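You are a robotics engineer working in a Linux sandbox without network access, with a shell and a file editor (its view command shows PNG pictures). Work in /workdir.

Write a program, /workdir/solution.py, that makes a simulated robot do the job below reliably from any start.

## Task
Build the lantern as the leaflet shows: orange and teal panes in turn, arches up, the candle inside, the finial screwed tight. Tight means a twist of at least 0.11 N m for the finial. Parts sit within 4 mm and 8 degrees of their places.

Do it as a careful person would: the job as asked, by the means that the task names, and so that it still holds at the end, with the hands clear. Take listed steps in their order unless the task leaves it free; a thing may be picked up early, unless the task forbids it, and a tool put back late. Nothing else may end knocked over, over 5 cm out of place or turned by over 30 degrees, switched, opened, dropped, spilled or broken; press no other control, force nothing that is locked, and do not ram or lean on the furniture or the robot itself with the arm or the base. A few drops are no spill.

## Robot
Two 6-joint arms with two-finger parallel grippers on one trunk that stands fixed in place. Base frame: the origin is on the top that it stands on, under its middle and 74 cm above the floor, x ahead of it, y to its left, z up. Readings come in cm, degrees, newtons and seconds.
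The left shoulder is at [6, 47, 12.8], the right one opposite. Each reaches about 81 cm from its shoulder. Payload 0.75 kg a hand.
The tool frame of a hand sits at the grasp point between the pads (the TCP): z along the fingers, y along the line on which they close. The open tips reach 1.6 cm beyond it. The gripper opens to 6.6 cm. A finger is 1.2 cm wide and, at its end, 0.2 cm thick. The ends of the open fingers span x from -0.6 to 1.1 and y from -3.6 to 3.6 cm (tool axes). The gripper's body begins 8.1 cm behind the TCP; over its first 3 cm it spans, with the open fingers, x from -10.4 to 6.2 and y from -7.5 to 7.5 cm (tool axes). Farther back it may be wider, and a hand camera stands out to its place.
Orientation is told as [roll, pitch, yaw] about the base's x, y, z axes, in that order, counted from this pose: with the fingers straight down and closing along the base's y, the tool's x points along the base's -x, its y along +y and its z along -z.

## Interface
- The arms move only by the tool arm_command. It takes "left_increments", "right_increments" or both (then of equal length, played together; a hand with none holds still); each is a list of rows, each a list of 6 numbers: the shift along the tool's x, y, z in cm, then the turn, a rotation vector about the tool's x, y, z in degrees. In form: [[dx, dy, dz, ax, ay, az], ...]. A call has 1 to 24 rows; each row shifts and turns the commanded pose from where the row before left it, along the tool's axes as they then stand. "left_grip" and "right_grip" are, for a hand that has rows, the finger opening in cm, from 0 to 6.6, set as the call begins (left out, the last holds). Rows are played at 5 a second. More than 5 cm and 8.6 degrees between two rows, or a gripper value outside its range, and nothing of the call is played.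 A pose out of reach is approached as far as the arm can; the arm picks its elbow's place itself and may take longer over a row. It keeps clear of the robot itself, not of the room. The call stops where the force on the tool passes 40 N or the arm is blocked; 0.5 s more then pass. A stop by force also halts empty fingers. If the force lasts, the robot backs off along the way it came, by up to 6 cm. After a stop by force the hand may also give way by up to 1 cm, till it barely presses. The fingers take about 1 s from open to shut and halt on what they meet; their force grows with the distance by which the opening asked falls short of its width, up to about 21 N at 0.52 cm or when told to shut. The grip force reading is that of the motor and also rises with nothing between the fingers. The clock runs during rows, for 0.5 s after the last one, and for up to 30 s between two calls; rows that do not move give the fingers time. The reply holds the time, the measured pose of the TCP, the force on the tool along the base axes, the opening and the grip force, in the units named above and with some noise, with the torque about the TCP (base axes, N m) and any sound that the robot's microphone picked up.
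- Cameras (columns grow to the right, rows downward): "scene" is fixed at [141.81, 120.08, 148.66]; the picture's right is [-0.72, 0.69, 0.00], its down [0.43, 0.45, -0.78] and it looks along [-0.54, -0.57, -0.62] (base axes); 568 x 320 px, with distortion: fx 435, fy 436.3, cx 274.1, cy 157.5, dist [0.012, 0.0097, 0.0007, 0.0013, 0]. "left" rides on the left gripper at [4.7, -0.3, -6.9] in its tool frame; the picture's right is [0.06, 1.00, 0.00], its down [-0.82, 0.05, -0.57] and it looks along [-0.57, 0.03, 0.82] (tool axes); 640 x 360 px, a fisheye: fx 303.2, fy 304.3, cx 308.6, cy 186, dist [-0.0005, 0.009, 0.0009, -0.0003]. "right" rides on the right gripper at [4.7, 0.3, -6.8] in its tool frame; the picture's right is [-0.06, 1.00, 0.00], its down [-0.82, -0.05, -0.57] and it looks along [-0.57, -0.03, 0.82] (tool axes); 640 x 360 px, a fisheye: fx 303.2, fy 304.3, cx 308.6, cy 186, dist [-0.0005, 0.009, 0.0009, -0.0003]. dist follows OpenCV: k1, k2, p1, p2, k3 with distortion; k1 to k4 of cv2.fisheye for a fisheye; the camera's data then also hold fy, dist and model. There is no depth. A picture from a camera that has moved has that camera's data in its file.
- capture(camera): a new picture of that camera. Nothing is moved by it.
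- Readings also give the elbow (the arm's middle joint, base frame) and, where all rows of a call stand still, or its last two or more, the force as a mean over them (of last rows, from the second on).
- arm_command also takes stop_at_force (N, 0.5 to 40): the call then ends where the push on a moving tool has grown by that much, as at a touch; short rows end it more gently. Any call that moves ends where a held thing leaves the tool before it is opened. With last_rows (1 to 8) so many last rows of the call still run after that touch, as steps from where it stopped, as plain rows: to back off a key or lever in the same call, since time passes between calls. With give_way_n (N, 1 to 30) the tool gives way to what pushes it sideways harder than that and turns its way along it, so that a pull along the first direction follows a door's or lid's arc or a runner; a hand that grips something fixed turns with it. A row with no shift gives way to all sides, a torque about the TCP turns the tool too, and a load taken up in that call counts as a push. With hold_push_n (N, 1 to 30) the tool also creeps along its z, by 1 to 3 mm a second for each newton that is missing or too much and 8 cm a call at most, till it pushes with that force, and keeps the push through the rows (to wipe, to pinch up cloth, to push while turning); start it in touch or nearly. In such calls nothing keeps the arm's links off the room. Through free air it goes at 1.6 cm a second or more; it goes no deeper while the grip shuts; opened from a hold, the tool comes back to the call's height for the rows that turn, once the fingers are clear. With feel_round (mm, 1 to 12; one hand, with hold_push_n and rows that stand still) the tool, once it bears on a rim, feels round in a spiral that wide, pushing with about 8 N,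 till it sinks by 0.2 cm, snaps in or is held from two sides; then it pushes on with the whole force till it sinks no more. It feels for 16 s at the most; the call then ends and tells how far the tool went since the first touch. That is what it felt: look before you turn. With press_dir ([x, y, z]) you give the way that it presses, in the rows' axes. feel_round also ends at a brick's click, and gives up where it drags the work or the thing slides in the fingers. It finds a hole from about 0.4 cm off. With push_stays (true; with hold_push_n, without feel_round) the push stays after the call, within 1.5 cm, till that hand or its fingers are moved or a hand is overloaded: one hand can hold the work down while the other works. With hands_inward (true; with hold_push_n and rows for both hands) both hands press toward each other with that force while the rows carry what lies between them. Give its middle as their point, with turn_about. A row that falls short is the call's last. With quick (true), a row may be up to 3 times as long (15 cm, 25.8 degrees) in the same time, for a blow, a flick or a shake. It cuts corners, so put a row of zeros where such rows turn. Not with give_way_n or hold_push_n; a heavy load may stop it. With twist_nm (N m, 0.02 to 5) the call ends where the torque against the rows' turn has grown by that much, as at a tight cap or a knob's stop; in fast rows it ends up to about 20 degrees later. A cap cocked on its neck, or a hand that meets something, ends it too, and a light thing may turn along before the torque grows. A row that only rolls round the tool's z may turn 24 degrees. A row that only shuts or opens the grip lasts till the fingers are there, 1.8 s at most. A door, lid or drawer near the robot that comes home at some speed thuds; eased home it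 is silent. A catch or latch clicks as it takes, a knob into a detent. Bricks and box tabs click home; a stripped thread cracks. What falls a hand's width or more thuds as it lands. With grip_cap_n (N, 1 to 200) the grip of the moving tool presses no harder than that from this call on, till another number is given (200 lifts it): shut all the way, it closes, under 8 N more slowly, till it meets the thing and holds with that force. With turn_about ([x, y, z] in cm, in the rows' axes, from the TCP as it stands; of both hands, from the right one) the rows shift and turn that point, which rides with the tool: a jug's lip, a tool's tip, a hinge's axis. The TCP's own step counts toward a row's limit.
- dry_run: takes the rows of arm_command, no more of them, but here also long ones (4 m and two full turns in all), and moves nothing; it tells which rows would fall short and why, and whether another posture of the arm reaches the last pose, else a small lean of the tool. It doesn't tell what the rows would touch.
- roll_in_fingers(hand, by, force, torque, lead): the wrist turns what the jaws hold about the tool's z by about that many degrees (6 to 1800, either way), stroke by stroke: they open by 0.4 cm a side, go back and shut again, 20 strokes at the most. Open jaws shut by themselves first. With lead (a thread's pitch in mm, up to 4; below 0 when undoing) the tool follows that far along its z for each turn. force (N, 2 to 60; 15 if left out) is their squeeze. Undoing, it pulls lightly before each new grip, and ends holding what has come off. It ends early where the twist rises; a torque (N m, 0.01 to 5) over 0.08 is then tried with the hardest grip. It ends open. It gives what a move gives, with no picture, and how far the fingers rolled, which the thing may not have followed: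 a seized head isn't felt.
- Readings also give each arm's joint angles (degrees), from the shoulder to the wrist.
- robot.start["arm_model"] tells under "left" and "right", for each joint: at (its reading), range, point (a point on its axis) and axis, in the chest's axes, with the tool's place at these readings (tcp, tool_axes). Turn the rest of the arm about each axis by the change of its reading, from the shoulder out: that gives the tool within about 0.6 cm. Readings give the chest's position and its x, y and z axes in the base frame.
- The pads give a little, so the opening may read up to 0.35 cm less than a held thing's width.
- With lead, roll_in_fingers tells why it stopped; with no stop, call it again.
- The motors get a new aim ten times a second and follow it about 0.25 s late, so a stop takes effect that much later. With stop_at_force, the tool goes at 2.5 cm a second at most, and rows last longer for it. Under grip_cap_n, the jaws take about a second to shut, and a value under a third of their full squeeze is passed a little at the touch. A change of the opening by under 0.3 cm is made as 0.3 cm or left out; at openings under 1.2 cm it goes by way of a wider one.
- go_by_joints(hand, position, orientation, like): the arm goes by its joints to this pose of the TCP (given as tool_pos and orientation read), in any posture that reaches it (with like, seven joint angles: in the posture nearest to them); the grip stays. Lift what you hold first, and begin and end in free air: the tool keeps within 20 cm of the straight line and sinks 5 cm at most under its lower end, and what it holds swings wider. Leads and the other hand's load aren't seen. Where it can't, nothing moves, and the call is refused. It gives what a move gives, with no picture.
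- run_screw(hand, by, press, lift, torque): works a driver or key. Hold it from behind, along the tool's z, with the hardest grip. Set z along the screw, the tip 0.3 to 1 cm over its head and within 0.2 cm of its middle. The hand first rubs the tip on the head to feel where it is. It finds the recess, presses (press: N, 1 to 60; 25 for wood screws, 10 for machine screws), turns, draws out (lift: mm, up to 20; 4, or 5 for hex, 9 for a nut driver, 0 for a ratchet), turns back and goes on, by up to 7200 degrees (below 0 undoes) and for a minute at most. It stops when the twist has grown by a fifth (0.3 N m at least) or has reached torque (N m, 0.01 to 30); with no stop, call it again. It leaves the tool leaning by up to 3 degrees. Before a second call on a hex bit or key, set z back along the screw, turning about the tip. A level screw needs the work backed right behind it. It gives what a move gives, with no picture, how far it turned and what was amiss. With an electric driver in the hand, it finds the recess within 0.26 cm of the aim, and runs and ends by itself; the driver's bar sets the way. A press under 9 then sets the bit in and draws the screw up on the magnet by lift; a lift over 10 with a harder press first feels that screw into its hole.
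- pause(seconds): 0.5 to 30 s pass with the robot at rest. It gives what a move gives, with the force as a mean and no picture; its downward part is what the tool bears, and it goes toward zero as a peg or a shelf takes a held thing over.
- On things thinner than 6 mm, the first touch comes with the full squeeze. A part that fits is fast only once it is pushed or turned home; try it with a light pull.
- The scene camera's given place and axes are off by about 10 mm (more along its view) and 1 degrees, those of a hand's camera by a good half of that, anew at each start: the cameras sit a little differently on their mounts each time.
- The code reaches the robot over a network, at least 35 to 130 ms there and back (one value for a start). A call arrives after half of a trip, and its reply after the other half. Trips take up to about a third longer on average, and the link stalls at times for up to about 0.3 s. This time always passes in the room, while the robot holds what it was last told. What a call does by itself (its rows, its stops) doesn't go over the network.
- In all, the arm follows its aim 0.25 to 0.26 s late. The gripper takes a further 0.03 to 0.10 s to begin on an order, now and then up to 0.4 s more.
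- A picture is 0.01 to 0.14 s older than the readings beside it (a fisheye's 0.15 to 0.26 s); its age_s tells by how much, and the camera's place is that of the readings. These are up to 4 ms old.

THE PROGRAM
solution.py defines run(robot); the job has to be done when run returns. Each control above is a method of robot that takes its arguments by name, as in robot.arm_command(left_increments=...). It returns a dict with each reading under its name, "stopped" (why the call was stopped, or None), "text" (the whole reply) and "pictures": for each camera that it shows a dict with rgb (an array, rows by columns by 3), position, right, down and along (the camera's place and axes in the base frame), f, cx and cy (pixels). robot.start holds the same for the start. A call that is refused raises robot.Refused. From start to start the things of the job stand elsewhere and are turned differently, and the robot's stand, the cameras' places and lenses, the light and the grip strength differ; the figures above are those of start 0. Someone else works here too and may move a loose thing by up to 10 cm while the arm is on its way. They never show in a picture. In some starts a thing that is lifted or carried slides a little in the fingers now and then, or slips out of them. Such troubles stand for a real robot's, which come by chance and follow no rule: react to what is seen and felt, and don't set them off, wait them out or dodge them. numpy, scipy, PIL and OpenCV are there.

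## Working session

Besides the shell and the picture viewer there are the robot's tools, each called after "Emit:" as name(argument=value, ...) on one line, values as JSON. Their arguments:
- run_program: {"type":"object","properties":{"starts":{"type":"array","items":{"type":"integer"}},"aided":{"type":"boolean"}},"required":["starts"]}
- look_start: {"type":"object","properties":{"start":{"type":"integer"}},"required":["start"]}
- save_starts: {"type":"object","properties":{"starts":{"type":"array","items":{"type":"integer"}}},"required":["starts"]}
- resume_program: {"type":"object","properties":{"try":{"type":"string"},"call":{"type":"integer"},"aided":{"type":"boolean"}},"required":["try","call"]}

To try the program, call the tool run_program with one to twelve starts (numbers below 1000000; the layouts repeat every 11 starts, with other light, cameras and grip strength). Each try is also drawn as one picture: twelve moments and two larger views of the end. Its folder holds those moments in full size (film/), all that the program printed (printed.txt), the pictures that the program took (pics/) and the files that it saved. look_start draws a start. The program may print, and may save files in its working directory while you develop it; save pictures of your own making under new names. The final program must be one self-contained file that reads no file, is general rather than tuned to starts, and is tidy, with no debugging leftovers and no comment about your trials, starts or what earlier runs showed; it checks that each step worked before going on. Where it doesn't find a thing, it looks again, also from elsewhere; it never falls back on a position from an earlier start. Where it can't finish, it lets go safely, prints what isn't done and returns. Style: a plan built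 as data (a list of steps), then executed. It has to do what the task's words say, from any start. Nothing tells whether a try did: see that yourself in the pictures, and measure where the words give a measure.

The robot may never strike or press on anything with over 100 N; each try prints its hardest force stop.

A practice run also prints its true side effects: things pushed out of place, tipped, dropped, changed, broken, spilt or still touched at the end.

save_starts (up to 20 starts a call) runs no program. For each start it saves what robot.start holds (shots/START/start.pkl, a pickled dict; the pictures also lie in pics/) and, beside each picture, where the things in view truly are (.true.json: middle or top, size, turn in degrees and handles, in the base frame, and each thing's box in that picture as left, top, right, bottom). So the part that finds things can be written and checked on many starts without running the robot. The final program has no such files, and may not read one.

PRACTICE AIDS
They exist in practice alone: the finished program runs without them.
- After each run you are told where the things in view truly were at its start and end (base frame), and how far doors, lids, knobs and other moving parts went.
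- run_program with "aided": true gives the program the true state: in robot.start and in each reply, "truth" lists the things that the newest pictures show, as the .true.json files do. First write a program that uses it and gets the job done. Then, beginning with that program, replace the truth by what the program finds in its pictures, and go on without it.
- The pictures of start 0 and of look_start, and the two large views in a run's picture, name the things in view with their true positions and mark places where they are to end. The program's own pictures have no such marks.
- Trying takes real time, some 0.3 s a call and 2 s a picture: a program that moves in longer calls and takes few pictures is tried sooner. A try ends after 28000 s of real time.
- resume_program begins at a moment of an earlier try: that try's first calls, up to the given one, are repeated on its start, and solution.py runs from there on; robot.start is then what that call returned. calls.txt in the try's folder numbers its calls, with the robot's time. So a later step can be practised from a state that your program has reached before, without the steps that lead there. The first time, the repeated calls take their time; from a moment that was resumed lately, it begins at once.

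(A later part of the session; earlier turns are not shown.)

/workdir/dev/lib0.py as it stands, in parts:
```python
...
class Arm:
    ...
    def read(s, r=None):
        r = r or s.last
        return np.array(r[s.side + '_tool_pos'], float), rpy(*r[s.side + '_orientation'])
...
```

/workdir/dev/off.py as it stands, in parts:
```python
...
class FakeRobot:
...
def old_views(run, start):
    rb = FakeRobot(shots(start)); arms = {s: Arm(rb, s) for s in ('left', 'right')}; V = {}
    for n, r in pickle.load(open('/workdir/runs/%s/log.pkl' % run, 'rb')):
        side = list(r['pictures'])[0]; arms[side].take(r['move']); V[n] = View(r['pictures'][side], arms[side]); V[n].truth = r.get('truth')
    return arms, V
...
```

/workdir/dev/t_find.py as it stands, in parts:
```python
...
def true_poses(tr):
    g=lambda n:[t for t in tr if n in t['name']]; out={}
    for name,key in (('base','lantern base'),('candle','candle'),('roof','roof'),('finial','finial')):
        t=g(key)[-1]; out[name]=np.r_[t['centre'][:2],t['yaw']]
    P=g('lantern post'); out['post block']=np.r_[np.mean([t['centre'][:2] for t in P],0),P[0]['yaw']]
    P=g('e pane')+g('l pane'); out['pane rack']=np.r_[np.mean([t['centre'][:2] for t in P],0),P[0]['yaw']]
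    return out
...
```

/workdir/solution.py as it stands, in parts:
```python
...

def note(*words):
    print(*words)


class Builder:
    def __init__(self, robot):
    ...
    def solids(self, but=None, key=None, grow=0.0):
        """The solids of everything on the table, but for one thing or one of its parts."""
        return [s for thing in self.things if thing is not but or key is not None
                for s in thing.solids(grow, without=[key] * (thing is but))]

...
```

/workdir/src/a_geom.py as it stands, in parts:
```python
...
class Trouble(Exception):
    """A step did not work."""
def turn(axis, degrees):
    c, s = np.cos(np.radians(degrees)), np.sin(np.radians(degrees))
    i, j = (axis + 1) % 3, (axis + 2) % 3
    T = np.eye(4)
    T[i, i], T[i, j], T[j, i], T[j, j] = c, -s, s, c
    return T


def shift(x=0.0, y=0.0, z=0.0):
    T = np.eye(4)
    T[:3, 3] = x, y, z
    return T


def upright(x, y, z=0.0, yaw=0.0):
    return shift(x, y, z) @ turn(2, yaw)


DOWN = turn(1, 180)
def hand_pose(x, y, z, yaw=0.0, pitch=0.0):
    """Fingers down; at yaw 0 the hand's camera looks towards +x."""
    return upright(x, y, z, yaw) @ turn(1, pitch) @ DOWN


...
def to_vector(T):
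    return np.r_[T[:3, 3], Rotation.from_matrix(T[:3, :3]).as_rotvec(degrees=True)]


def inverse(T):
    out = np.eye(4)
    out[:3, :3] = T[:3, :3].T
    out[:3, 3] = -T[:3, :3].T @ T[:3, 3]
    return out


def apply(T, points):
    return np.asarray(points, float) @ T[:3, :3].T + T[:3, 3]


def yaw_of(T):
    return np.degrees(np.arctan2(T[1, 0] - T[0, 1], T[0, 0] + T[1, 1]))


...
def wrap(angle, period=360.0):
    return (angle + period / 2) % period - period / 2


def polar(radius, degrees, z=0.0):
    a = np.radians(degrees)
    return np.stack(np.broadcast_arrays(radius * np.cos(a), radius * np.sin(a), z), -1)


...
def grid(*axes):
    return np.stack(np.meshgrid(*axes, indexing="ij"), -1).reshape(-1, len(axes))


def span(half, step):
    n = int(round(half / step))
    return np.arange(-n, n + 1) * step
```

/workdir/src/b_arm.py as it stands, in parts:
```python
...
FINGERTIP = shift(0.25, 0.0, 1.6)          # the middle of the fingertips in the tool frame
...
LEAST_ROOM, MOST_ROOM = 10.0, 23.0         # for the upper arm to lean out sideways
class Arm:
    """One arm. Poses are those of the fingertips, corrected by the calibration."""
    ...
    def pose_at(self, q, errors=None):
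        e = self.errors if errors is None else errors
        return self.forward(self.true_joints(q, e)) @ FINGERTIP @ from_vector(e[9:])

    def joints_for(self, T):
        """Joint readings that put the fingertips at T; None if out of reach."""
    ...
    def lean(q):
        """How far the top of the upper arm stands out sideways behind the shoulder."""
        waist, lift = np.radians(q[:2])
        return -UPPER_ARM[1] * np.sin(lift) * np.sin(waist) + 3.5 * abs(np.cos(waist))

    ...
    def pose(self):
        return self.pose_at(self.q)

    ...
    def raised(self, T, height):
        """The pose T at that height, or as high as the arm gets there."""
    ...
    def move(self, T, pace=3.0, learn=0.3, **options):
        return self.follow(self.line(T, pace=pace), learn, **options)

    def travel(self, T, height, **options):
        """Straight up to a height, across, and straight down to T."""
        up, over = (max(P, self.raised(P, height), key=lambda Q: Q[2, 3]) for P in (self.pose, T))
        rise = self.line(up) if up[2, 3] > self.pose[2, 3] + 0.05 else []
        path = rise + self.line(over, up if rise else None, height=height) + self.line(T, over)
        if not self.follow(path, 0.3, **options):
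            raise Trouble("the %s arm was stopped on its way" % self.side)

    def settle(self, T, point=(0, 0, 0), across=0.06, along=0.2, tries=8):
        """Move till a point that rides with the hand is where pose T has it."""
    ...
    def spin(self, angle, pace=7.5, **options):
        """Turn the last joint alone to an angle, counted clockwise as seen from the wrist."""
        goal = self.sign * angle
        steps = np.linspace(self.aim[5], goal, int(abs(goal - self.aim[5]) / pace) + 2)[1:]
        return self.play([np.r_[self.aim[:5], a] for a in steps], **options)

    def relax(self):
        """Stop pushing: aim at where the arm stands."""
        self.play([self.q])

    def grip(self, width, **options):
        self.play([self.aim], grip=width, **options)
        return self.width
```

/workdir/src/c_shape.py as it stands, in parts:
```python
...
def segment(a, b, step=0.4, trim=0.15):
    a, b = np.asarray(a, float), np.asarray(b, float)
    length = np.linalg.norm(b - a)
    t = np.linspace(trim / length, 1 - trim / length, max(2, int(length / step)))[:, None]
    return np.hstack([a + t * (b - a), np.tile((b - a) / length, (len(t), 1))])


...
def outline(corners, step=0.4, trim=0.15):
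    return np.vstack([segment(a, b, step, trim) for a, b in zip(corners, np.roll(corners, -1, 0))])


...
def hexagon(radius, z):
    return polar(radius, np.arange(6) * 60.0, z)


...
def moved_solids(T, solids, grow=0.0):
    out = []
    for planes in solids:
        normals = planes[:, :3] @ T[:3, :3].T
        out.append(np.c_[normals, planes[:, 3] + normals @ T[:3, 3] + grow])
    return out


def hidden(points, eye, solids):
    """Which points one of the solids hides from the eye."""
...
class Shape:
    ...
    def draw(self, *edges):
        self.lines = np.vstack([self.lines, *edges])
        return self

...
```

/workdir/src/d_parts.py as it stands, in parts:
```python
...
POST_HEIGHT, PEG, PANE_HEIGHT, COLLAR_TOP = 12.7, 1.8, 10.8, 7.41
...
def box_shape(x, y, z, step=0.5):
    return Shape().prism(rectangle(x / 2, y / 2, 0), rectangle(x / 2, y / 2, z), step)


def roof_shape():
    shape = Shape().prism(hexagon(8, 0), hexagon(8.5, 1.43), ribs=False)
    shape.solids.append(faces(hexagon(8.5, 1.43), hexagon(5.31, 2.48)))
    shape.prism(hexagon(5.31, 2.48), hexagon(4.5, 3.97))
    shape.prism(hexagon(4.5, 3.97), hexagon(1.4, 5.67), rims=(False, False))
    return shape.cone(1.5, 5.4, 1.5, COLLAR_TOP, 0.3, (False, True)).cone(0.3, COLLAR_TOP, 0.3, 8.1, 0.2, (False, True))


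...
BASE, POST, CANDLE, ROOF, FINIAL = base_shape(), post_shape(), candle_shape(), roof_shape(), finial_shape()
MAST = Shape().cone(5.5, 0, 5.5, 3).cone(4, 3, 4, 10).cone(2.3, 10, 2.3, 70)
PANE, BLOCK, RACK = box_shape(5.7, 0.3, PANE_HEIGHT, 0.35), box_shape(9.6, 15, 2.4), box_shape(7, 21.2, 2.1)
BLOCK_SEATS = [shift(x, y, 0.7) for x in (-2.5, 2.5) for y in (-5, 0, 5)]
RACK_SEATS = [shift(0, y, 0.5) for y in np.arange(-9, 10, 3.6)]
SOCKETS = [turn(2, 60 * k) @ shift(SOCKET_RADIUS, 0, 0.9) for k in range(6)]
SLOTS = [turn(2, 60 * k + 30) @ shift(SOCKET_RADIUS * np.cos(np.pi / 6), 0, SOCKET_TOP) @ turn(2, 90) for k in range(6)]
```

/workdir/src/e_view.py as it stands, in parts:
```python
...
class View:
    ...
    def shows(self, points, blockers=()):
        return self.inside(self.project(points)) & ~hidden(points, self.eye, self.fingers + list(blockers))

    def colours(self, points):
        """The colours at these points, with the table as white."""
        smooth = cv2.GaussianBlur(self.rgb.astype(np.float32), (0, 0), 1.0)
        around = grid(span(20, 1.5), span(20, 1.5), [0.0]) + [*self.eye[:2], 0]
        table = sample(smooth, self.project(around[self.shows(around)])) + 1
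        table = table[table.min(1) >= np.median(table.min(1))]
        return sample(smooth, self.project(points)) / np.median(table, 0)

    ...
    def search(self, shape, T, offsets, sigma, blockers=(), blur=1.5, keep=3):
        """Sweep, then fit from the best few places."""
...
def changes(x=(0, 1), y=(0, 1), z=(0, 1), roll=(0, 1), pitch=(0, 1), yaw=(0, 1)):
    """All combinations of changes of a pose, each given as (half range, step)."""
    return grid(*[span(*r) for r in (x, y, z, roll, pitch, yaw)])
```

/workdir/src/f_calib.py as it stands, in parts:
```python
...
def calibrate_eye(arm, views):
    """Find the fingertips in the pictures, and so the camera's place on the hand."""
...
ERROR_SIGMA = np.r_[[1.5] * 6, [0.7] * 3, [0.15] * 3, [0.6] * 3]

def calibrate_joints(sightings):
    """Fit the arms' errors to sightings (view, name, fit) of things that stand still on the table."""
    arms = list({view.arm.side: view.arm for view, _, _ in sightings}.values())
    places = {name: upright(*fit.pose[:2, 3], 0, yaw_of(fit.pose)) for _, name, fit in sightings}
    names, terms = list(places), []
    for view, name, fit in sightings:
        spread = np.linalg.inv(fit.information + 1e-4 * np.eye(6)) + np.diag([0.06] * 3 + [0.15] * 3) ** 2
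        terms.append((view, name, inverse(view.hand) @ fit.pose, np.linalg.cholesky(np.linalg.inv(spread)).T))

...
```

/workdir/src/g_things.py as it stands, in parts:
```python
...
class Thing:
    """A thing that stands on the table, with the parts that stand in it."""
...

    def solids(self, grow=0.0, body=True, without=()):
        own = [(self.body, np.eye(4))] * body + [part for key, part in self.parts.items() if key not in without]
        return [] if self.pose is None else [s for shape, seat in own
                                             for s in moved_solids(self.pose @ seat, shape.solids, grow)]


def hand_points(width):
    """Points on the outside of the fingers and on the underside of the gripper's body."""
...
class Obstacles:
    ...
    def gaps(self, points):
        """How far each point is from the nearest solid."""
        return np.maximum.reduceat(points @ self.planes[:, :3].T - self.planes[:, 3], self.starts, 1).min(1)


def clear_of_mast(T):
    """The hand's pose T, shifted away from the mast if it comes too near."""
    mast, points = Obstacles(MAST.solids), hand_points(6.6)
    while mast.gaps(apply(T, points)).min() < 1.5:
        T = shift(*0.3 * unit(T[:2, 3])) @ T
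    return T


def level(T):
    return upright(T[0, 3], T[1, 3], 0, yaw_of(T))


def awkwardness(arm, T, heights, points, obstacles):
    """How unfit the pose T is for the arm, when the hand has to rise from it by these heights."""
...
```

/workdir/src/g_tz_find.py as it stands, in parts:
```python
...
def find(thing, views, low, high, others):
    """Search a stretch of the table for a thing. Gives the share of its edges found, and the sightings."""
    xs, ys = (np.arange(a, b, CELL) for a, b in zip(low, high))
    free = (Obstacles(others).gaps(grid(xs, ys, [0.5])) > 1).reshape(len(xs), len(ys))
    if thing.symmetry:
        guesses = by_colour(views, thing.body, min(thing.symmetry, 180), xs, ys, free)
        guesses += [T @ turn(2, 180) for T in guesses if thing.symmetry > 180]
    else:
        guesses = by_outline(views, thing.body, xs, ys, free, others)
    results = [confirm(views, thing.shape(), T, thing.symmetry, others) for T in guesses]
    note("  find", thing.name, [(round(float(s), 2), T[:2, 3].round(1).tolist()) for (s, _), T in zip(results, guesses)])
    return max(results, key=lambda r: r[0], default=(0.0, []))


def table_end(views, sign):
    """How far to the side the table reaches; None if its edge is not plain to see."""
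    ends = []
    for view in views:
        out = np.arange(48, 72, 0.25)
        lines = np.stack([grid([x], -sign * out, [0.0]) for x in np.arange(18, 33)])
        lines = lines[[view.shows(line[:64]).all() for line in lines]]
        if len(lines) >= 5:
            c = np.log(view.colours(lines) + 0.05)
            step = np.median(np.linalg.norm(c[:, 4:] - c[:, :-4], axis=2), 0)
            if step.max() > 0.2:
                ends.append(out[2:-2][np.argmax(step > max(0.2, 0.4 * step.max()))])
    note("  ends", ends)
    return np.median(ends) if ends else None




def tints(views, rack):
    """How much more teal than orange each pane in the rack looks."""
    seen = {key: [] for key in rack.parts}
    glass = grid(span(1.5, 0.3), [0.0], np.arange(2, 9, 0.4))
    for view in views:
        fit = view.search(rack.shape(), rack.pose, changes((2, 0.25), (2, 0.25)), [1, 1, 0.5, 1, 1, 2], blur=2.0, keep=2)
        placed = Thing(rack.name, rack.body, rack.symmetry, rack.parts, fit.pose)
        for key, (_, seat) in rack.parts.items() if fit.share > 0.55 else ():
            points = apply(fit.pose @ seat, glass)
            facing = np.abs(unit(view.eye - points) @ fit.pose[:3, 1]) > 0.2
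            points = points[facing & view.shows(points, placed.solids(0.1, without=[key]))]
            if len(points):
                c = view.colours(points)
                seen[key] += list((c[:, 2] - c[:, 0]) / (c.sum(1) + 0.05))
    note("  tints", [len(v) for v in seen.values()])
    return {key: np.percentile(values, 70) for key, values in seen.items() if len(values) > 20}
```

```bash
cd /workdir; cat > src/h_builder.py <<'E'
# ----------------------------------------------------------------------------
# The kinds of parts: how each is held and how deep it goes in
# ----------------------------------------------------------------------------

ANY_YAW = range(0, 360, 15)
ANY_PITCH = (0, 5, -5, 10, -10, 15, -15, 20, -20, 25, 30)
PADS = shift(z=-0.8)                       # where a part turns in the fingers


class Kind:
    def __init__(self, name, shape, height, width, depth, grip_height, opening,
                 pivot=0.0, back=0.0, yaws=ANY_YAW, pitches=ANY_PITCH):
        self.name, self.shape, self.height, self.width, self.depth = name, shape, height, width, depth
        self.grip_height, self.opening, self.pivot, self.back = grip_height, opening, pivot, back
        self.yaws, self.pitches = yaws, pitches

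    def grasp(self, yaw, pitch):
        """The pose of the fingertips in the part's frame."""
        return hand_pose(0, 0, self.grip_height + self.pivot, yaw, pitch) @ shift(self.back, 0, self.pivot)


CANDLE_KIND = Kind("candle", CANDLE, 7.8, 3.62, 1.47, 3.6, 5.6)
POST_KIND = Kind("post", POST, POST_HEIGHT, 1.67, 1.7, 9.7, 3.4)
PANE_KIND = Kind("pane", PANE, PANE_HEIGHT, 0.18, 11.0, 7.2, 1.4, pivot=2.6, yaws=(0, 180), pitches=(0, 5, 10, 15, 20, 25))
ROOF_KIND = Kind("roof", ROOF, 8.1, 2.9, 1.0, 5.9, 5.0, pitches=(0, 5, -5, 10, -10, 15))
FINIAL_KIND = Kind("finial", FINIAL, 3.8, 2.58, 0.7, 0.5, 4.6, back=FINGERTIP[0, 3])


class Load:
    """A part in a hand: its kind, its pose in the hand, and the pose it was taken from."""

    def __init__(self, kind, held, origin):
        self.kind, self.held, self.origin = kind, held, origin


def note(*words):
    print(*words)


# ----------------------------------------------------------------------------
# The workbench: what stands where, and looking for it
# ----------------------------------------------------------------------------

POST_TOP = SOCKETS[0][2, 3] + POST_HEIGHT
LOOKOUTS = [[(10, 26, 90), (14, 24, 135), (18, 21, 180), (30, 24, 180), (30, 6, 180)],   # x, out to the side, yaw
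            [(22, 24, 90), (8, 20, 150), (25, 28, 50), (20, 20, 0), (24, 10, 120)]]
AROUND_BASE = [(140, 4, 17), (140, 2, 10), (70, 5, 17), (70, 2, 10), (0, 2, 10), (0, 4, 17)]   # yaw, set back, height
FOUND = 0.55                               # the share of its edges that shows a thing is there


class Bench:
    def __init__(self, robot):
        self.robot = robot
        self.arms = [Arm(robot, "left"), Arm(robot, "right")]
        self.base = Thing("base", BASE, 60)
        self.block = Thing("post block", BLOCK, 360, enumerate((POST, seat) for seat in BLOCK_SEATS))
        self.rack = Thing("pane rack", RACK, 180, enumerate((PANE, seat) for seat in RACK_SEATS))
        self.roof = Thing("roof", ROOF, 60)
        self.finial = Thing("finial", FINIAL, 0)
        self.candle = Thing("candle", CANDLE, 0)
        self.loose = [self.rack, self.block, self.roof, self.finial, self.candle]
        self.things = [self.base, *self.loose, Thing("mast", MAST, 0, pose=np.eye(4))]
        self.colours = {}                  # of the panes in the rack
        self.tallest = POST_TOP

    def look(self, arm):
        return View(self.robot.capture(camera=arm.side)["pictures"][arm.side], arm)

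    def solids(self, but=None, key=None, grow=0.0):
        """The solids of everything on the table, but for one thing or one of its parts."""
        return [s for thing in self.things if thing is not but or key is not None
                for s in thing.solids(grow, without=[key] * (thing is but))]

    def go(self, arm, T, **options):
        """Take the hand, with what it holds, over everything to a pose."""
        other = self.arms[arm is self.arms[0]]
        if abs(other.pose[1, 3]) < 25 and -arm.sign * T[1, 3] < 25:
            self.park(other)
        arm.travel(T, self.tallest + 2 + (arm.load.kind.grip_height if arm.load else 0), **options)

    def park(self, arm):
        arm.travel(hand_pose(25, -28 * arm.sign, 26, 20 * arm.sign), self.tallest + 2)

    def arm_for(self, thing):
        return self.arms[int(thing.pose[1, 3] < 0)]

    def look_round(self, arm, lookouts):
        views = []
        for x, y, yaw in lookouts:
            self.go(arm, hand_pose(x, -arm.sign * y, 27, arm.sign * yaw, 15), still=1)
            views.append(self.look(arm))
        return views

    def locate(self, thing, views):
        """Search some views for a thing; tells whether it was found."""
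        results = []
        for arm in self.arms:
            own = [view for view in views if view.arm is arm]
            sides = sorted((-46 * arm.sign, (14 if thing is self.base else 3) * arm.sign))
            if own:
                results.append(find(thing, own, (-8, sides[0]), (40, sides[1]), self.solids(thing)))
        share, fits = max(results, key=lambda result: result[0])
        if share > FOUND:
            thing.pose = level(max((fit for _, fit in fits), key=lambda fit: fit.count).pose)
        note("  locate", thing.name, round(share, 2), None if thing.pose is None else thing.pose[:2, 3])
        return share > FOUND

    def seek(self, thing, rounds=LOOKOUTS):
        """Look for a thing from more and more places till it is found."""
        arms = self.arms if thing.pose is None or thing.pose[1, 3] > 0 else self.arms[::-1]
        for lookouts in rounds:
            for arm in arms:
                if not (arm.load and arm.load.kind is ROOF_KIND) and self.locate(thing, self.look_round(arm, lookouts)):
                    return
        raise Trouble("the %s is not to be seen" % thing.name)

    def sight(self, view, thing, blockers=()):
        """Set a thing's pose by a near view; tells whether it is still about where it was."""
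        blockers = self.solids(thing, grow=0.1) + list(blockers)
        sigma = [1, 1, 0.5, 0.7, 0.7, 3 if thing.symmetry else 0]
        shape = thing.shape()
        fit = view.fit(shape, thing.pose, sigma, blockers, prior=level(thing.pose))
        if fit.share < 0.75 or np.linalg.norm(fit.pose[:3, 3] - thing.pose[:3, 3]) > 0.15:
            offsets = changes((1.8, 0.15), (1.8, 0.15), (0.6, 0.3), yaw=(2 * bool(thing.symmetry), 2))
            wide = view.search(shape, level(thing.pose), offsets, sigma, blockers, keep=2)
            fit = max(fit, wide, key=lambda f: f.count * f.share)
        note("  sight", thing.name, round(fit.share, 2), fit.count, to_vector(inverse(thing.pose) @ fit.pose))
        if fit.share > FOUND and fit.count > 25:
            thing.pose = fit.pose
        return fit.share > FOUND and fit.count > 25

    def circle_base(self, arm, sightings):
        """Look at the base from all round, for the calibration."""
        for yaw, back, height in AROUND_BASE:
            for attempt in range(3):
                x, y, _ = self.base.pose[:3, 3] - polar(back, yaw * arm.sign)
                self.go(arm, hand_pose(x, y, height, yaw * arm.sign), still=1)
                view = self.look(arm)
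                fit = view.search(BASE, self.base.pose, changes((2.5, 0.25), (2.5, 0.25), (1, 0.5), yaw=(4, 2)),
                                  [2, 2, 2, 4, 4, 4], blur=2.5, keep=2)
                if fit.share > FOUND:
                    sightings[-1].append((view, fit))
                    break
                self.seek(self.base)
                sightings.append([])

    def survey(self):
        """Calibrate both arms and find everything."""
        views, sightings = [], [[]]
        for arm in sorted(self.arms, key=lambda a: -abs(a.pose[1, 3])):
            self.park(arm)
        for arm in self.arms:
            own = self.look_round(arm, LOOKOUTS[0])
            calibrate_eye(arm, own)
            if not self.locate(self.base, own[-1:]):
                self.seek(self.base)
            self.circle_base(arm, sightings)
            views += own
        self.base.pose = calibrate_joints(sightings)
        for view in views:
            view.locate()
        for arm in self.arms:
            arm.room = room_beside(arm, [view for view in views if view.arm is arm])
        note("  room", [arm.room for arm in self.arms])
        for thing in [thing for thing in self.loose if not self.locate(thing, views)]:
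            self.seek(thing, LOOKOUTS[::-1])
        self.sort_panes([view for view in views if view.arm is self.arm_for(self.rack)])

    def sort_panes(self, views):
        """Tell the three orange panes from the three teal ones."""
        seen = tints(views, self.rack)
        if len(seen) < 5:
            seen.update(tints(self.look_round(self.arm_for(self.rack), LOOKOUTS[1]), self.rack))
        if len(seen) < 5:
            raise Trouble("the colours of the panes are not to be seen")
        middle = (min(seen.values()) + max(seen.values())) / 2
        order = sorted(self.rack.parts, key=lambda key: seen.get(key, middle))
        self.colours = dict(zip(order, ["orange"] * 3 + ["teal"] * 3))


# ----------------------------------------------------------------------------
# Taking parts and putting them in
# ----------------------------------------------------------------------------

NUDGES = [(0, 0), (0, 0), *polar(0.12, np.arange(0, 360, 120))[:, :2], *polar(0.2, np.arange(60, 360, 120))[:, :2]]


class Hands(Bench):
    def best_grasp(self, arm, thing, key, kind, seats, pitches):
        """The least awkward way to hold a part both where it is and on one of the seats."""
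        part = thing.pose_of(key)
        points, obstacles = hand_points(kind.opening), Obstacles(self.solids(thing, key))
        near = [other.top() for other in self.things[:-1] if other.pose is not None and other is not self.base
                and np.linalg.norm(other.pose[:2, 3] - part[:2, 3]) < 22]
        rise = np.array([0, 0.5, 1]) * (max(near) + 1 - part[2, 3])
        best = (np.inf, None, None)
        for pitch in pitches:
            for yaw in kind.yaws:
                grasp, cost = kind.grasp(yaw, pitch), (pitch / 8) ** 2
                if cost < best[0]:
                    cost += awkwardness(arm, part @ grasp, rise, points, obstacles)
                for seat in seats if cost < best[0] else ():
                    total = cost + awkwardness(arm, self.base.pose @ seat @ grasp, (0, kind.depth + 1), points, obstacles)
                    best = min(best, (total, grasp, seat), key=lambda b: b[0])
                    if total == best[0] < np.inf: note_why[:] = pitch, yaw
        note("  grasp", round(best[0], 1), note_why)
        return best[1:]

    def choose_grasp(self, arm, thing, key, kind, seats, pitches=None):
        """A grasp and its seat; the arm leans out further only where nothing else will do."""
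        room = arm.room
        for arm.room in np.arange(room, MOST_ROOM + 0.1, 1.5):
            grasp, seat = self.best_grasp(arm, thing, key, kind, seats, pitches or kind.pitches)
            if grasp is not None:
                return grasp, seat
        arm.room = room
        raise Trouble("there is no way to reach the %s" % kind.name)

    def see_part(self, view, thing, key, kind):
        """The pose of a part that stands in a holder."""
        if key is None:
            return thing.pose
        offsets = changes(yaw=(60 * (kind is POST_KIND), 6))
        blockers = self.solids(thing, key, 0.05)
        fit = view.search(kind.shape, thing.pose_of(key), offsets, [0.1, 0.1, 0.05, 1, 1, 4], blockers, keep=min(len(offsets), 2))
        note("  part", round(fit.share, 2), fit.count, to_vector(inverse(thing.pose_of(key)) @ fit.pose))
        return fit.pose

    def fetch(self, thing, key, kind, seats, pitches=None):
        """Take a part. Gives the arm that holds it and the seat that suits the grasp."""
        for attempt in range(5):
            arm = self.arm_for(thing)
            grasp, seat = self.choose_grasp(arm, thing, key, kind, seats, pitches)
            above = shift(z=kind.height - kind.grip_height + 1.5)
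            self.go(arm, above @ thing.pose_of(key) @ grasp, still=1, grip=kind.opening)
            view = self.look(arm)
            if not self.sight(view, thing):
                self.seek(thing)
                continue
            part = self.see_part(view, thing, key, kind)
            twist = yaw_of(inverse(thing.pose_of(key)) @ part)
            if abs(twist) > 12:
                thing.parts[key] = kind.shape, thing.parts[key][1] @ turn(2, twist)
                continue
            if np.linalg.norm((above @ part @ grasp - arm.pose)[:2, 3]) > 0.3:
                arm.settle(above @ part @ grasp, across=0.15, along=0.6, tries=2)
            arm.move(shift(z=0.6) @ part @ grasp, pace=1.5)
            arm.settle(part @ grasp, across=0.1, tries=3)
            arm.grip(0)
            note("  width", arm.width, to_vector(inverse(part @ grasp) @ arm.pose))
            if abs(arm.width - kind.width) < 0.4:
                arm.load = Load(kind, inverse(arm.pose) @ part, part)
                thing.remove(key)
                return arm, seat
            self.let_go(arm, kind)
        raise Trouble("the %s could not be taken" % kind.name)

    def let_go(self, arm, kind):
        """Open the fingers and rise clear of the part."""
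        arm.relax()
        arm.grip(kind.opening)
        arm.load = None
        arm.move(arm.raised(arm.pose, arm.pose[2, 3] + kind.height - kind.grip_height + 1.5), still=1)

    def see_load(self, view, load, in_plane=True):
        """Measure how a part sits in the hand; gives its solids."""
        shape = Shape().add(load.kind.shape, inverse(PADS) @ load.held)
        free = 1.0 if in_plane else 0.0
        sigma = [0.3 * free, 0.1, 0.3 * free, 1, 2 * free, 3]
        fit = view.fit(shape, view.hand @ PADS, sigma)
        if in_plane:
            wide = view.search(shape, view.hand @ PADS, changes(x=(0.6, 0.15), z=(1.5, 0.1), pitch=(10, 1)), sigma, keep=2)
            fit = wide if wide.count * wide.share > 1.08 * fit.count * fit.share else fit
        note("  held", round(fit.share, 2), fit.count, to_vector(inverse(view.hand @ PADS) @ fit.pose))
        if fit.share < 0.45:
            raise Trouble("the %s is not to be seen in the hand" % load.kind.name)
        load.held = inverse(view.hand) @ fit.pose @ inverse(PADS) @ load.held
        return moved_solids(view.hand @ load.held, load.kind.shape.solids, 0.08)

    def inspect_pane(self, arm, hover):
        """Measure the pane in the hand where its lower corner shows against the bare table."""
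        corner = apply(arm.load.held, [[2.85, 0, 0], [-2.85, 0, 0]])
        corner = corner[corner[:, 0].argmax()]
        solids = self.solids(grow=1.2)
        for x, y in sorted(grid(span(20, 2), span(20, 2)), key=np.linalg.norm):
            T = shift(x, y, 1) @ hover
            eye, point = apply(T, [arm.eye[:3, 3], corner])
            spot = eye + (point - eye) * (eye[2] - 0.3) / (eye[2] - point[2])
            if arm.joints_for(shift(z=1) @ T) is not None and 8 < spot[0] < 32 and not hidden(spot[None], eye, solids)[0]:
                self.go(arm, clear_of_mast(T), still=1)
                break
        self.see_load(self.look(arm), arm.load)

    def offset(self, arm, seat):
        """How far the part in the hand is from its seat."""
        return to_vector(inverse(self.base.pose @ seat) @ arm.pose @ arm.load.held)

    def carrying(self, arm, seat, height):
        """The pose of the hand that has its part this high over a seat."""
        return self.base.pose @ seat @ shift(z=height) @ inverse(arm.load.held)

    def line_up(self, arm, seat, nudge, first):
        """Bring the part just over the mouth of its seat, by sight."""
        load, depth = arm.load, arm.load.kind.depth
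        for attempt in range(3):
            if load.kind is PANE_KIND:
                self.inspect_pane(arm, self.carrying(arm, seat, depth + 0.9))
            if first or attempt or load.kind is PANE_KIND:
                self.go(arm, self.carrying(arm, seat, depth + 0.9), still=1)
            view = self.look(arm)
            solids = self.see_load(view, load, load.kind is not PANE_KIND)
            if load.kind is ROOF_KIND or self.sight(view, self.base, solids):
                break
            self.seek(self.base)
        else:
            raise Trouble("the lantern is not to be seen")
        arm.settle(self.carrying(arm, seat @ shift(*nudge), depth + 0.35), load.held[:3, 3], 0.055, 0.25, 5)
        note("  settled", self.offset(arm, seat))

    def sink(self, arm, seat, height):
        """Lower the part gently towards a height over its seat; tells whether it got about there."""
        for extra in (0.0, 0.45):
            arm.move(self.carrying(arm, seat, height - extra), pace=0.5 + 0.2 * abs(self.offset(arm, seat)[2] - height), learn=0)
            note("  sink", round(height, 2), self.offset(arm, seat), arm.reply["stopped"] or "")
            if self.offset(arm, seat)[2] < height + 0.25:
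                return True
        return False

    def insert(self, arm, seat):
        """Put the part in the hand into its seat: try the mouth lightly, and go down only if it enters."""
        depth = arm.load.kind.depth
        steps = np.linspace(depth - 0.6, 0, int(depth / 3) + 2)
        for count, nudge in enumerate(NUDGES):
            self.line_up(arm, seat, nudge, count == 0)
            if all(self.sink(arm, seat @ shift(*nudge), height) for height in steps):
                return
            arm.move(self.carrying(arm, seat, depth + 0.9), pace=1.2, still=1)
        raise Trouble("the %s does not go into its place" % arm.load.kind.name)

    def check(self, arm, kind, key, seat):
        """Look at a part that was put in, and note it as a part of the lantern."""
        view = self.look(arm)
        self.base.parts[key] = kind.shape, seat
        self.sight(view, self.base)
        fit = view.search(kind.shape, self.base.pose @ seat, changes(z=(1.2, 0.1)), [0.2, 0.2, 0.5, 1, 1, 3],
                          self.solids(self.base, key, 0.03), keep=2)
        miss = to_vector(inverse(self.base.pose @ seat) @ fit.pose)
        note("  check", round(fit.share, 2), fit.count, miss)
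        return fit

    def add(self, thing, key, kind, name, seats):
        """Take a part, put it on one of the seats of the lantern and check it."""
        arm, seat = self.fetch(thing, key, kind, seats)
        self.insert(arm, seat)
        self.let_go(arm, kind)
        return self.check(arm, kind, name, seat)


note_why = []
E
cat > src/i_steps.py <<'E'
# ----------------------------------------------------------------------------
# The steps of the leaflet
# ----------------------------------------------------------------------------

ROOF_SEAT = 12.6
STROKE = 150                               # the last joint turns this far either way
TIGHT = 0.25                               # N m as read; up to 0.08 of it is the wrist's own friction


class Builder(Hands):
    def base_goal(self):
        """Where the base should stand for each arm to reach its seats, clear of the other things."""
        others, rim = Obstacles(self.solids(self.base)), outline(hexagon(9, 0.5), 1.5, 0.01)[:, :3]
        panes, posts = (self.arm_for(thing).shoulder for thing in (self.rack, self.block))
        now = level(self.base.pose)

        def misfit(change):
            T = shift(*change[:2]) @ now @ turn(2, change[2])
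            centre, towards = T[:3, 3], panes - T[:3, 3]
            beyond = [np.hypot(*towards[:2]) - 46.5, np.hypot(*(posts - centre)[:2]) - 50, 3 * (17 - centre[0])]
            skew = wrap(yaw_of(T) - np.degrees(np.arctan2(towards[1], towards[0])), 60)
            return np.r_[np.maximum(beyond, 0), 5 * np.maximum(1.5 - others.gaps(apply(T, rim)), 0),
                         0.2 * skew, change * [0.15, 0.15, 0.03]]

        best = min((least_squares(misfit, [0, 0, yaw], bounds=([-12, -12, -27], [12, 12, 27]), diff_step=1e-3)
                    for yaw in (-15.0, 15.0)), key=lambda result: result.cost)
        note("  goal", best.x, round(best.cost, 1), round(0.5 * np.sum(misfit(np.zeros(3)) ** 2), 1))
        worth_it = 0.5 * np.sum(misfit(np.zeros(3)) ** 2) > best.cost + 1.0
        return shift(*best.x[:2]) @ now @ turn(2, best.x[2]) if worth_it else None

    def set_base(self):
        """Slide the base by its middle ring to where both arms reach it."""
        for attempt in range(4):
            goal = self.base_goal()
            if goal is None:
                return
            arm = self.arm_for(self.base)
            yaw = 60 * arm.sign
            self.go(arm, hand_pose(*self.base.pose[:2, 3], 8, yaw), still=1, grip=6.2)
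            if not self.sight(self.look(arm), self.base):
                self.seek(self.base)
                continue
            grasp = hand_pose(0, 0, 1.3, yaw - yaw_of(self.base.pose))
            arm.settle(shift(z=2) @ self.base.pose @ grasp, across=0.15, along=0.5, tries=2)
            arm.settle(self.base.pose @ grasp, across=0.25, along=0.3, tries=2)
            note("  ring", arm.grip(0))
            if abs(arm.width - 4.74) < 0.4:
                grasp = inverse(self.base.pose) @ arm.pose
                goal = goal @ inverse(level(self.base.pose)) @ self.base.pose
                for push in range(3):
                    arm.move(goal @ grasp, pace=1.0, learn=0.3)
                    if np.linalg.norm((goal @ grasp - arm.pose)[:2, 3]) < 0.4:
                        break
                arm.relax()
                self.base.pose = level(arm.pose @ inverse(grasp))
                note("  slid", push, to_vector(inverse(goal) @ self.base.pose))
            arm.grip(6.2)
            arm.move(shift(z=7) @ arm.pose, still=1)
            if not self.sight(self.look(arm), self.base):
                self.seek(self.base)

    def add_candle(self):
        self.add(self.candle, None, CANDLE_KIND, "candle", [upright(0, 0, 0.8, yaw) for yaw in range(0, 360, 30)])

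    def add_post(self):
        """The next post goes into the free socket farthest from the arm, so that none is in the way later."""
        shoulder = self.arm_for(self.block).shoulder
        socket = max((k for k in range(6) if ("post", k) not in self.base.parts),
                     key=lambda k: np.linalg.norm((self.base.pose @ SOCKETS[k])[:3, 3] - shoulder))
        key = max(self.block.parts, key=lambda k: np.linalg.norm(self.block.pose_of(k)[:3, 3] - shoulder))
        self.add(self.block, key, POST_KIND, ("post", socket), [SOCKETS[socket] @ turn(2, 120 * k) for k in range(3)])

    def add_pane(self, colour):
        """Orange panes go into the even slots, teal ones into the odd."""
        slot = next(k for k in range(colour == "teal", 6, 2) if ("pane", k) not in self.base.parts)
        key = min((k for k in self.rack.parts if self.colours[k] == colour), key=lambda k: abs(self.rack.pose_of(k)[1, 3]))
        self.add(self.rack, key, PANE_KIND, ("pane", slot), [SLOTS[slot], SLOTS[slot] @ turn(2, 180)])

    def add_roof(self):
        """The roof hides the lantern from the hand that holds it, so the empty hand looks first."""
        seats = [upright(0, 0, ROOF_SEAT, 60 * k) for k in range(6)]
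        for attempt in range(3):
            arm = self.arm_for(self.roof)
            grasp, seat = self.choose_grasp(arm, self.roof, None, ROOF_KIND, seats)
            self.go(arm, self.base.pose @ seat @ shift(z=ROOF_KIND.depth + 0.9) @ grasp, still=1, grip=ROOF_KIND.opening)
            if self.sight(self.look(arm), self.base):
                break
            self.seek(self.base)
        fit = self.add(self.roof, None, ROOF_KIND, "roof", seats)
        self.tallest = ROOF_SEAT + ROOF_KIND.height

    def bring_finial_near(self):
        """Where the hand can only take the finial aslant, set it down where it can take it from straight above."""
        seats = [upright(0, 0, ROOF_SEAT + COLLAR_TOP, yaw) for yaw in range(0, 360, 30)]
        arm = self.arm_for(self.finial)
        if self.best_grasp(arm, self.finial, None, FINIAL_KIND, seats, [0])[0] is not None:
            return
        spots = grid(np.arange(10, 31), -arm.sign * np.arange(12, 30), [1.0])
        spots = spots[np.hypot(*(spots - arm.shoulder)[:, :2].T) > 27]
        spot = spots[Obstacles(self.solids(self.finial)).gaps(spots).argmax()]
        places = [inverse(self.base.pose) @ upright(*spot[:2], 0, yaw) for yaw in range(0, 360, 30)]
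        arm, place = self.fetch(self.finial, None, FINIAL_KIND, places)
        self.go(arm, self.carrying(arm, place, 1.5))
        self.sink(arm, place, 0.3)
        self.sink(arm, place, -0.3)
        self.finial.pose = level(arm.pose @ arm.load.held)
        self.let_go(arm, FINIAL_KIND)

    def add_finial(self):
        self.bring_finial_near()
        seats = [upright(0, 0, ROOF_SEAT + COLLAR_TOP, yaw) for yaw in range(0, 360, 30)]
        arm, seat = self.fetch(self.finial, None, FINIAL_KIND, seats, [0])
        self.line_up(arm, seat, (0, 0), True)
        self.sink(arm, seat, 0.4)
        self.sink(arm, seat, 0.0)
        view = self.look(arm)
        self.sight(view, self.base, self.see_load(view, arm.load))
        note("  on stud", self.offset(arm, seat))
        self.screw(arm, seat)
        self.let_go(arm, FINIAL_KIND)
        self.tallest = seat[2, 3] + FINIAL_KIND.height
        self.check(arm, FINIAL_KIND, "finial", seat)

    def twist(self, arm):
        return abs(arm.reply[arm.side + "_torque"][2])

    def screw(self, arm, seat):
        """Turn the finial stroke by stroke till the twist rises, then degree by degree till it is tight."""
        arm.spin(-STROKE)
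        for stroke in range(16):
            while arm.sign * arm.aim[5] < STROKE - 1:
                angle = arm.sign * arm.aim[5]
                if arm.spin(min(angle + 90, STROKE), 4.0, twist_nm=0.1) and self.twist(arm) < 0.12:
                    continue
                note("  rises", stroke, arm.q[5].round(1), arm.reply[arm.side + "_torque"], arm.reply["stopped"])
                for step in range(12):
                    if self.twist(arm) > TIGHT:
                        return
                    arm.spin(min(arm.sign * arm.aim[5] + 1.2, STROKE + 15))
                    note("   ", arm.q[5].round(1), arm.reply[arm.side + "_torque"])
            arm.grip(3.8)
            arm.spin(-STROKE)
            T = self.base.pose @ seat
            arm.settle(T @ shift(z=0.3) @ FINIAL_KIND.grasp(yaw_of(inverse(T) @ arm.pose @ DOWN), 0), across=0.1, along=0.3, tries=3)
            note("  stroke", stroke, arm.grip(0))
            if abs(arm.width - FINIAL_KIND.width) > 0.4:
                raise Trouble("the finial has left its stud")
        raise Trouble("the finial does not get tight")

    def straighten_roof(self):
        """Tightening may turn the roof on the posts; turn it back by its collar."""
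        arm = min(self.arms, key=lambda a: abs(a.pose[1, 3]))
        seat = self.base.parts["roof"][1]
        for attempt in range(1):
            yaw = 60 * arm.sign
            x, y, _ = self.base.pose[:3, 3] - polar(9, yaw)
            self.go(arm, hand_pose(x, y, self.tallest + 1.5, yaw), still=1)
            view = self.look(arm)
            roof = view.search(ROOF, self.base.pose @ seat, changes(yaw=(28, 2)), [0.5, 0.5, 0.5, 1, 1, 5])
            rest = Thing("lantern", BASE, 60, {k: v for k, v in self.base.parts.items() if k not in ("roof", "finial")})
            body = view.fit(rest.shape(), self.base.pose, [0.5, 0.5, 0.5, 1, 1, 2], moved_solids(roof.pose, ROOF.solids, 0.1))
            note("  roof", round(roof.share, 2), round(body.share, 2), body.count, to_vector(inverse(body.pose @ seat) @ roof.pose))

    def clear_hands(self):
        for arm in self.arms:
            self.park(arm)


PLAN = [("look round", Builder.survey, ()),
        ("set the base", Builder.set_base, ()),
        ("the candle", Builder.add_candle, ()),
        *[("post %d" % n, Builder.add_post, ()) for n in range(1, 7)],
        *[("%s pane %d" % (colour, n), Builder.add_pane, (colour,)) for colour in ("orange", "teal") for n in (1, 2, 3)],
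        ("the roof", Builder.add_roof, ()),
        ("the finial", Builder.add_finial, ()),
        ("straighten the roof", Builder.straighten_roof, ()),
        ("clear the hands", Builder.clear_hands, ())]
E
python - <<'E'
p='src/g_things.py'; s=open(p).read()
s=s.replace('''    def solids(self, grow''','''    def pose_of(self, key):
        """The pose of one of its parts, or its own."""
        return self.pose if key is None else self.pose @ self.parts[key][1]

    def remove(self, key):
        if key is None:
            self.pose = None
        else:
            del self.parts[key]

    def top(self):
        return self.shape().lines[:, 2].max()

    def solids(self, grow''')
open(p,'w').write(s)
p='src/f_calib.py'; s=open(p).read()
old=s[s.index('def calibrate_joints'):]
new='''def calibrate_joints(series):
    """Fit the arms' errors to series of sightings (view, fit) in each of which the base stood still.

    Gives the pose of the base in the last series.
    """
    series = [sightings for sightings in series if sightings]
    arms = list({view.arm.side: view.arm for sightings in series for view, _ in sightings}.values())
    places, terms = [level(sightings[0][1].pose) for sightings in series], []
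    for k, sightings in enumerate(series):
        for view, fit in sightings:
            spread = np.linalg.inv(fit.information + 1e-4 * np.eye(6)) + np.diag([0.06] * 3 + [0.15] * 3) ** 2
            terms.append((view, k, inverse(view.hand) @ fit.pose, np.linalg.cholesky(np.linalg.inv(spread)).T))

    def unpack(x):
        errors = {arm.side: x[15 * k:15 * k + 15] for k, arm in enumerate(arms)}
        moves = x[15 * len(arms):].reshape(-1, 3)
        return errors, [place @ upright(m[0], m[1], 0, m[2]) for place, m in zip(places, moves)]

    def misses(x):
        errors, poses = unpack(x)
        out = [e / ERROR_SIGMA for e in errors.values()]
        for view, k, seen, weight in terms:
            miss = to_vector(inverse(view.arm.pose_at(view.q, errors[view.arm.side]) @ seen) @ poses[k])
            miss[5] = wrap(miss[5], 60)
            out.append(weight @ miss)
        return np.concatenate(out)

    x = least_squares(misses, np.zeros(15 * len(arms) + 3 * len(places)), max_nfev=6).x
    result = least_squares(misses, x, loss="soft_l1", f_scale=2.0, max_nfev=10)
    note("  calibration", len(terms), round(result.cost))
    errors, poses = unpack(result.x)
    for arm in arms:
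        arm.errors = errors[arm.side]
    return poses[-1]
'''
s=s.replace(old,new)
open(p,'w').write(s)
p='src/g_tz_find.py'; s=open(p).read()
old=s[s.index('def table_end'):s.index('def tints')]
new='''def room_beside(arm, views):
    """How far the upper arm may lean out: a wall may stand where the table ends."""
    ends, out = [], np.arange(48, 72, 0.25)
    for view in views:
        lines = np.stack([grid([x], -arm.sign * out, [0.0]) for x in np.arange(18, 33)])
        lines = lines[[view.shows(line[:64]).all() for line in lines]]
        if len(lines) >= 5:
            c = np.log(view.colours(lines) + 0.05)
            step = np.median(np.linalg.norm(c[:, 4:] - c[:, :-4], axis=2), 0)
            if step.max() > 0.2:
                ends.append(out[2:-2][np.argmax(step > max(0.2, 0.4 * step.max()))])
    if -arm.sign * arm.robot.start["pictures"]["scene"]["position"][1] > abs(arm.shoulder[1]) + MOST_ROOM:
        return MOST_ROOM                   # the scene camera looks in from that side
    return np.clip(np.median(ends) - abs(arm.shoulder[1]) - 0.5, LEAST_ROOM, 15.0) if ends else LEAST_ROOM


'''
s=s.replace(old,new)
s=s.replace('    note("  tints", [len(v) for v in seen.values()])\n','').replace('    note("  find"','    vnote("  find"')
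open(p,'w').write(s)
p='src/h_builder.py'; s=open(p).read()
s=s.replace('''def note(*words):
    print(*words)


''','').replace('''

note_why = []
''','')
open(p,'w').write(s)
p='src/d_parts.py'; s=open(p).read()
s=s.replace('''PANE, BLOCK, RACK = box_shape(5.7, 0.3, PANE_HEIGHT, 0.35), box_shape(9.6, 15, 2.4), box_shape(7, 21.2, 2.1)''','''PANE, BLOCK, RACK = pane_shape(), box_shape(9.6, 15, 2.4), box_shape(7, 21.2, 2.1)''')
s=s.replace('''def roof_shape''','''def pane_shape():
    """The hand's camera sees a held pane edge on, so its short ends have to count."""
    ends = [segment([x, -0.15, z], [x, 0.15, z], 0.035, 0.08) for x in (-2.85, 2.85) for z in (0, PANE_HEIGHT)]
    return box_shape(5.7, 0.3, PANE_HEIGHT, 0.35).draw(*ends)


def roof_shape''')
open(p,'w').write(s)
E
cat > src/a_dev.py <<'E'
note_why = []
def note(*words): print(*words)
def vnote(*words): pass
E
cat > dev/sim.py <<'E'
"""kinematic dry run of the planner: perfect arm, perfect sight"""
exec(open('/workdir/dev/off.py').read())
import time
LAY={}
for st in range(110,121):
    L=pickle.load(open('/workdir/runs/028_start%d/log.pkl'%st,'rb')); tr={}
    for t in L['start']['truth']+[t for r in L['views'] for t in r['truth'] or []]: tr[t['name'], round(t['centre'][0]), round(t['centre'][1])] = t
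    tr=list(tr.values()); g=lambda n:[t for t in tr if n in t['name']]; P=lambda n:upright(*np.mean([t['centre'][:2] for t in g(n)],0),0,g(n)[0]['yaw'])
    LAY[st%11]=dict(start=L['start'],base=P('lantern base'),candle=P('candle'),finial=P('finial'),roof=P('roof'),block=P('lantern post'),rack=P(' pane'))
class Sim(Builder):
    def look(s,arm): return arm
    def sight(s,*a): return True
    def see_part(s,v,thing,key,kind): s.kind=kind; return thing.pose_of(key)
    def see_load(s,*a): return []
    def check(s,arm,kind,key,seat): s.base.parts[key]=kind.shape,seat
    def screw(s,*a): pass
    def straighten_roof(s): pass
    def locate(s,*a): return True
def play(self,aims,grip=None,**o):
    b=self.b
    if grip is not None: self.width=grip if grip else (b.kind.width if b.kind else 4.74)
    obs=Obstacles(b.solids()); hp=hand_points(self.width); other=b.arms[self is b.arms[0]]
    for aim in aims:
        for q in np.linspace(self.q,aim,3)[1:]:
            P=self.pose_at(q); b.gap=min(b.gap,obs.gaps(apply(P,hp)).min()) if b.kind else b.gap; b.lean[self.sign>0]=max(b.lean[self.sign>0],self.lean(q))
            if self.load and np.linalg.norm((P-self.pose)[:2,3])>0.3: b.lgap=min(b.lgap,obs.gaps(apply(P@self.load.held,self.load.kind.shape.lines[::3,:3])).min())
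            b.agap=min(b.agap,np.linalg.norm(apply(P,hp)[:,None]-apply(other.pose,hp)[None],axis=2).min())
        self.q=self.aim=aim.copy()
    self.reply={'stopped':None}; return True
Arm.play=play
def simulate(k,lay,verbose=False):
    global note
    out=[]; note=lambda *a:out.append(a)
    b=Sim(FakeRobot(lay['start'])); b.kind=None; b.lean=[0,0]; b.agap=99; b.gap=b.lgap=9
    for n in ('base','candle','finial','roof','block','rack'): getattr(b,n).pose=lay[n].copy()
    for a in b.arms: a.b=b
    b.colours={i:'orange' if r<3 else 'teal' for r,i in enumerate(sorted(range(6),key=lambda i:abs(b.rack.pose_of(i)[1,3])))}
    for a in sorted(b.arms,key=lambda a:-abs(a.pose[1,3])): b.park(a)
    for a in b.arms:
        for l in LOOKOUTS: b.look_round(a,l)
    line='%s survey lean %.1f'%(k,max(b.lean))
    for a in b.arms: a.room=MOST_ROOM if -a.sign*lay['start']['pictures']['scene']['position'][1]>70 else 10 if (a is b.arm_for(b.rack))!=(k==7) else 13.5
    line+=' room%s'%[a.room for a in b.arms]; t0=time.time()
    for name,f,args in PLAN[1:]:
        b.gap=b.lgap=9; out.clear()
        try: getattr(b,f.__name__)(*args)
        except Trouble as e: line+=' TROUBLE %s %s'%(name,e); break
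        G=[o for o in out if o[0]=='  grasp']
        if name=='set the base': line+=' base%s'%np.r_[b.base.pose[:2,3],wrap(yaw_of(b.base.pose)-yaw_of(lay['base']))].round(1)
        elif G: line+=' %s%s:%.0f/p%d'%(name.split()[-1][0] if name[:3]=='the' else name[0],'*'*(len(G)-1),G[-1][1],note_why[0])+('!h%.1f'%b.gap if b.gap<0.25 else '')+('!l%.1f'%b.lgap if b.lgap<0.3 else '')
    print(line,'lean',np.round(b.lean,1),'arms %.0f'%b.agap,'%.0fs'%(time.time()-t0),flush=True)
if __name__=='__main__':
    for k in eval(sys.argv[1]): simulate(k,LAY[k])
E
(python dev/sim.py "range(6)" > tmp/f1.txt 2>&1) & (python dev/sim.py "range(6,11)" > tmp/f2.txt 2>&1); wait; cat tmp/f1.txt tmp/f2.txt
```

```text
0 survey lean 9.5 room[10, 13.5] base[16.9  1.7 -0.3] c:0/p0!h0.1 p:3/p5!h0.1 p:1/p-5!h0.1 p:1/p5!h0.1 p:0/p0!h-0.0 p:0/p0!h0.1 p:0/p0!h0.1 o:4/p0!h0.1 TROUBLE orange pane 2 a place is out of the left arm's reach lean [ 9.5 10.8] arms 7 3s
1 survey lean 9.5 room[10, 13.5] base[ 17.    1.8 -12. ] c:0/p0!h0.1 p:3/p5!h0.1 p:1/p-5!h0.1 p:1/p5!h0.1 p:0/p0!h-0.0 p:0/p0!h0.1 p:0/p0!h0.1 o:4/p0!h0.1 o:3/p0!h0.1 o:6/p5!h0.0 t:4/p0!h-0.0 TROUBLE teal pane 2 a place is out of the left arm's reach lean [ 9.5 12.4] arms 7 4s
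2 survey lean 9.5 room[23.0, 13.5] base[17.   1.6 17.2] c:0/p0!h0.1 p:2/p-10!h0.1 p:1/p-5!h0.2 p:1/p5!h0.1 p:0/p0!h-0.1 p:0/p0!h0.1 p:0/p0!h0.1 o:13/p15!h0.0!l0.2 TROUBLE orange pane 2 a place is out of the left arm's reach lean [ 9.5 11.7] arms 6 3s
3 survey lean 9.5 room[13.5, 23.0] base[ 17.   -1.7 -14.3] c:0/p0!h-0.0 p:2/p-10!h0.1 p:1/p-5!h0.1 p:0/p5!h-0.1 p:0/p5!h-0.0 p:4/p15!h0.1 p:4/p15!h-0.0 o:4/p5!h0.1!l0.2 o:6/p5!h0.1 o:3/p0!h0.1 t:3/p0!h-0.0 TROUBLE teal pane 2 a place is out of the right arm's reach lean [13.2 11.1] arms 6 4s
4 survey lean 9.5 room[13.5, 23.0] base[17.4 -1.7  8.6] c:0/p0!h0.1 p:2/p-10!h0.1 p:1/p-5!h0.1 p:0/p5!h0.1 p:0/p5!h0.0 p:4/p15!h0.2 p:6/p20!h0.1 o:7/p10!h0.1!l0.2 o:6/p5!h0.1 o:3/p0!h0.1!l0.3 t:3/p0!h-0.0 TROUBLE teal pane 2 a place is out of the right arm's reach lean [13.  12.1] arms 6 4s
5 survey lean 9.5 room[13.5, 23.0] base[16.8  1.7 21.4] c:0/p0!h0.1 p:1/p5!h0.2 p:0/p0!h-0.1 p:3/p10!h0.2 p:2/p10!h0.0 p:7/p20!h0.1 p:10/p25!h0.2 o:4/p0!h0.1 o:14/p20!h0.0 o:5/p0!h0.0 t:4/p0!h-0.0 t:13/p20!h-0.7 t:1/p0!h-0.1 r*:0/p0!h0.1 TROUBLE the finial a place is out of the left arm's reach lean [13.1 19.6] arms 8 5s
6 survey lean 9.5 room[10, 13.5] base[16.8 -0.9 29.8] c:0/p5!h0.0 p:1/p0!h-0.1 p:0/p0!h0.1 p:1/p5!h0.1 p:0/p0!h-0.0 p:0/p0!h0.1 p:0/p5!h0.1 o:7/p5!h0.1!l0.3 TROUBLE orange pane 2 a place is out of the left arm's reach lean [ 9.5 13.2] arms 8 4s
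7 survey lean 9.5 room[13.5, 10] base[ 17.1   1.8 -11.9] c:2/p5!h-0.1 p:2/p-10!h0.1 p:1/p-5!h0.1 p:1/p5!h0.1 p:0/p0!h0.1 p:0/p0!h0.1 p:0/p5!h0.0 o:4/p0!h0.1 TROUBLE orange pane 2 a place is out of the left arm's reach lean [9.5 9.5] arms 6 4s
8 survey lean 9.5 room[10, 13.5] base[17.   1.8  9.9] c:0/p0!h0.1 p:2/p-10!h0.2 p:1/p-5!h0.2 p:1/p5!h0.1 p:0/p0!h0.1 p:0/p0!h0.1 p:0/p0!h0.0 o:4/p0!h0.1 TROUBLE orange pane 2 a place is out of the left arm's reach lean [ 9.5 13.1] arms 6 4s
9 survey lean 9.5 room[10, 13.5] base[23.2 -0.9 13.8] c:0/p0!h0.1 p:2/p-5!h-0.0 p:2/p5!h0.2 p:0/p0!h0.0 p:2/p10!h0.1 p:2/p10!h0.0 p:0/p0!h0.1 o:10/p0!h0.1 TROUBLE orange pane 2 a place is out of the left arm's reach lean [ 9.5 13.1] arms 8 4s
10 survey lean 9.5 room[10, 13.5] base[ 17.6   1.7 -27. ] c:0/p0!h0.0 p:2/p-10!h0.1 p:1/p-5!h0.2 p:1/p5!h0.1 p:0/p0!h0.1 p:0/p0!h0.1 p:0/p5!h0.0 o:16/p20!h-0.0 o:3/p0!h-0.0 o:6/p5!h0.1 t:3/p0!h-0.0 TROUBLE teal pane 2 a place is out of the left arm's reach lean [ 9.5 12.4] arms 6 5s
```

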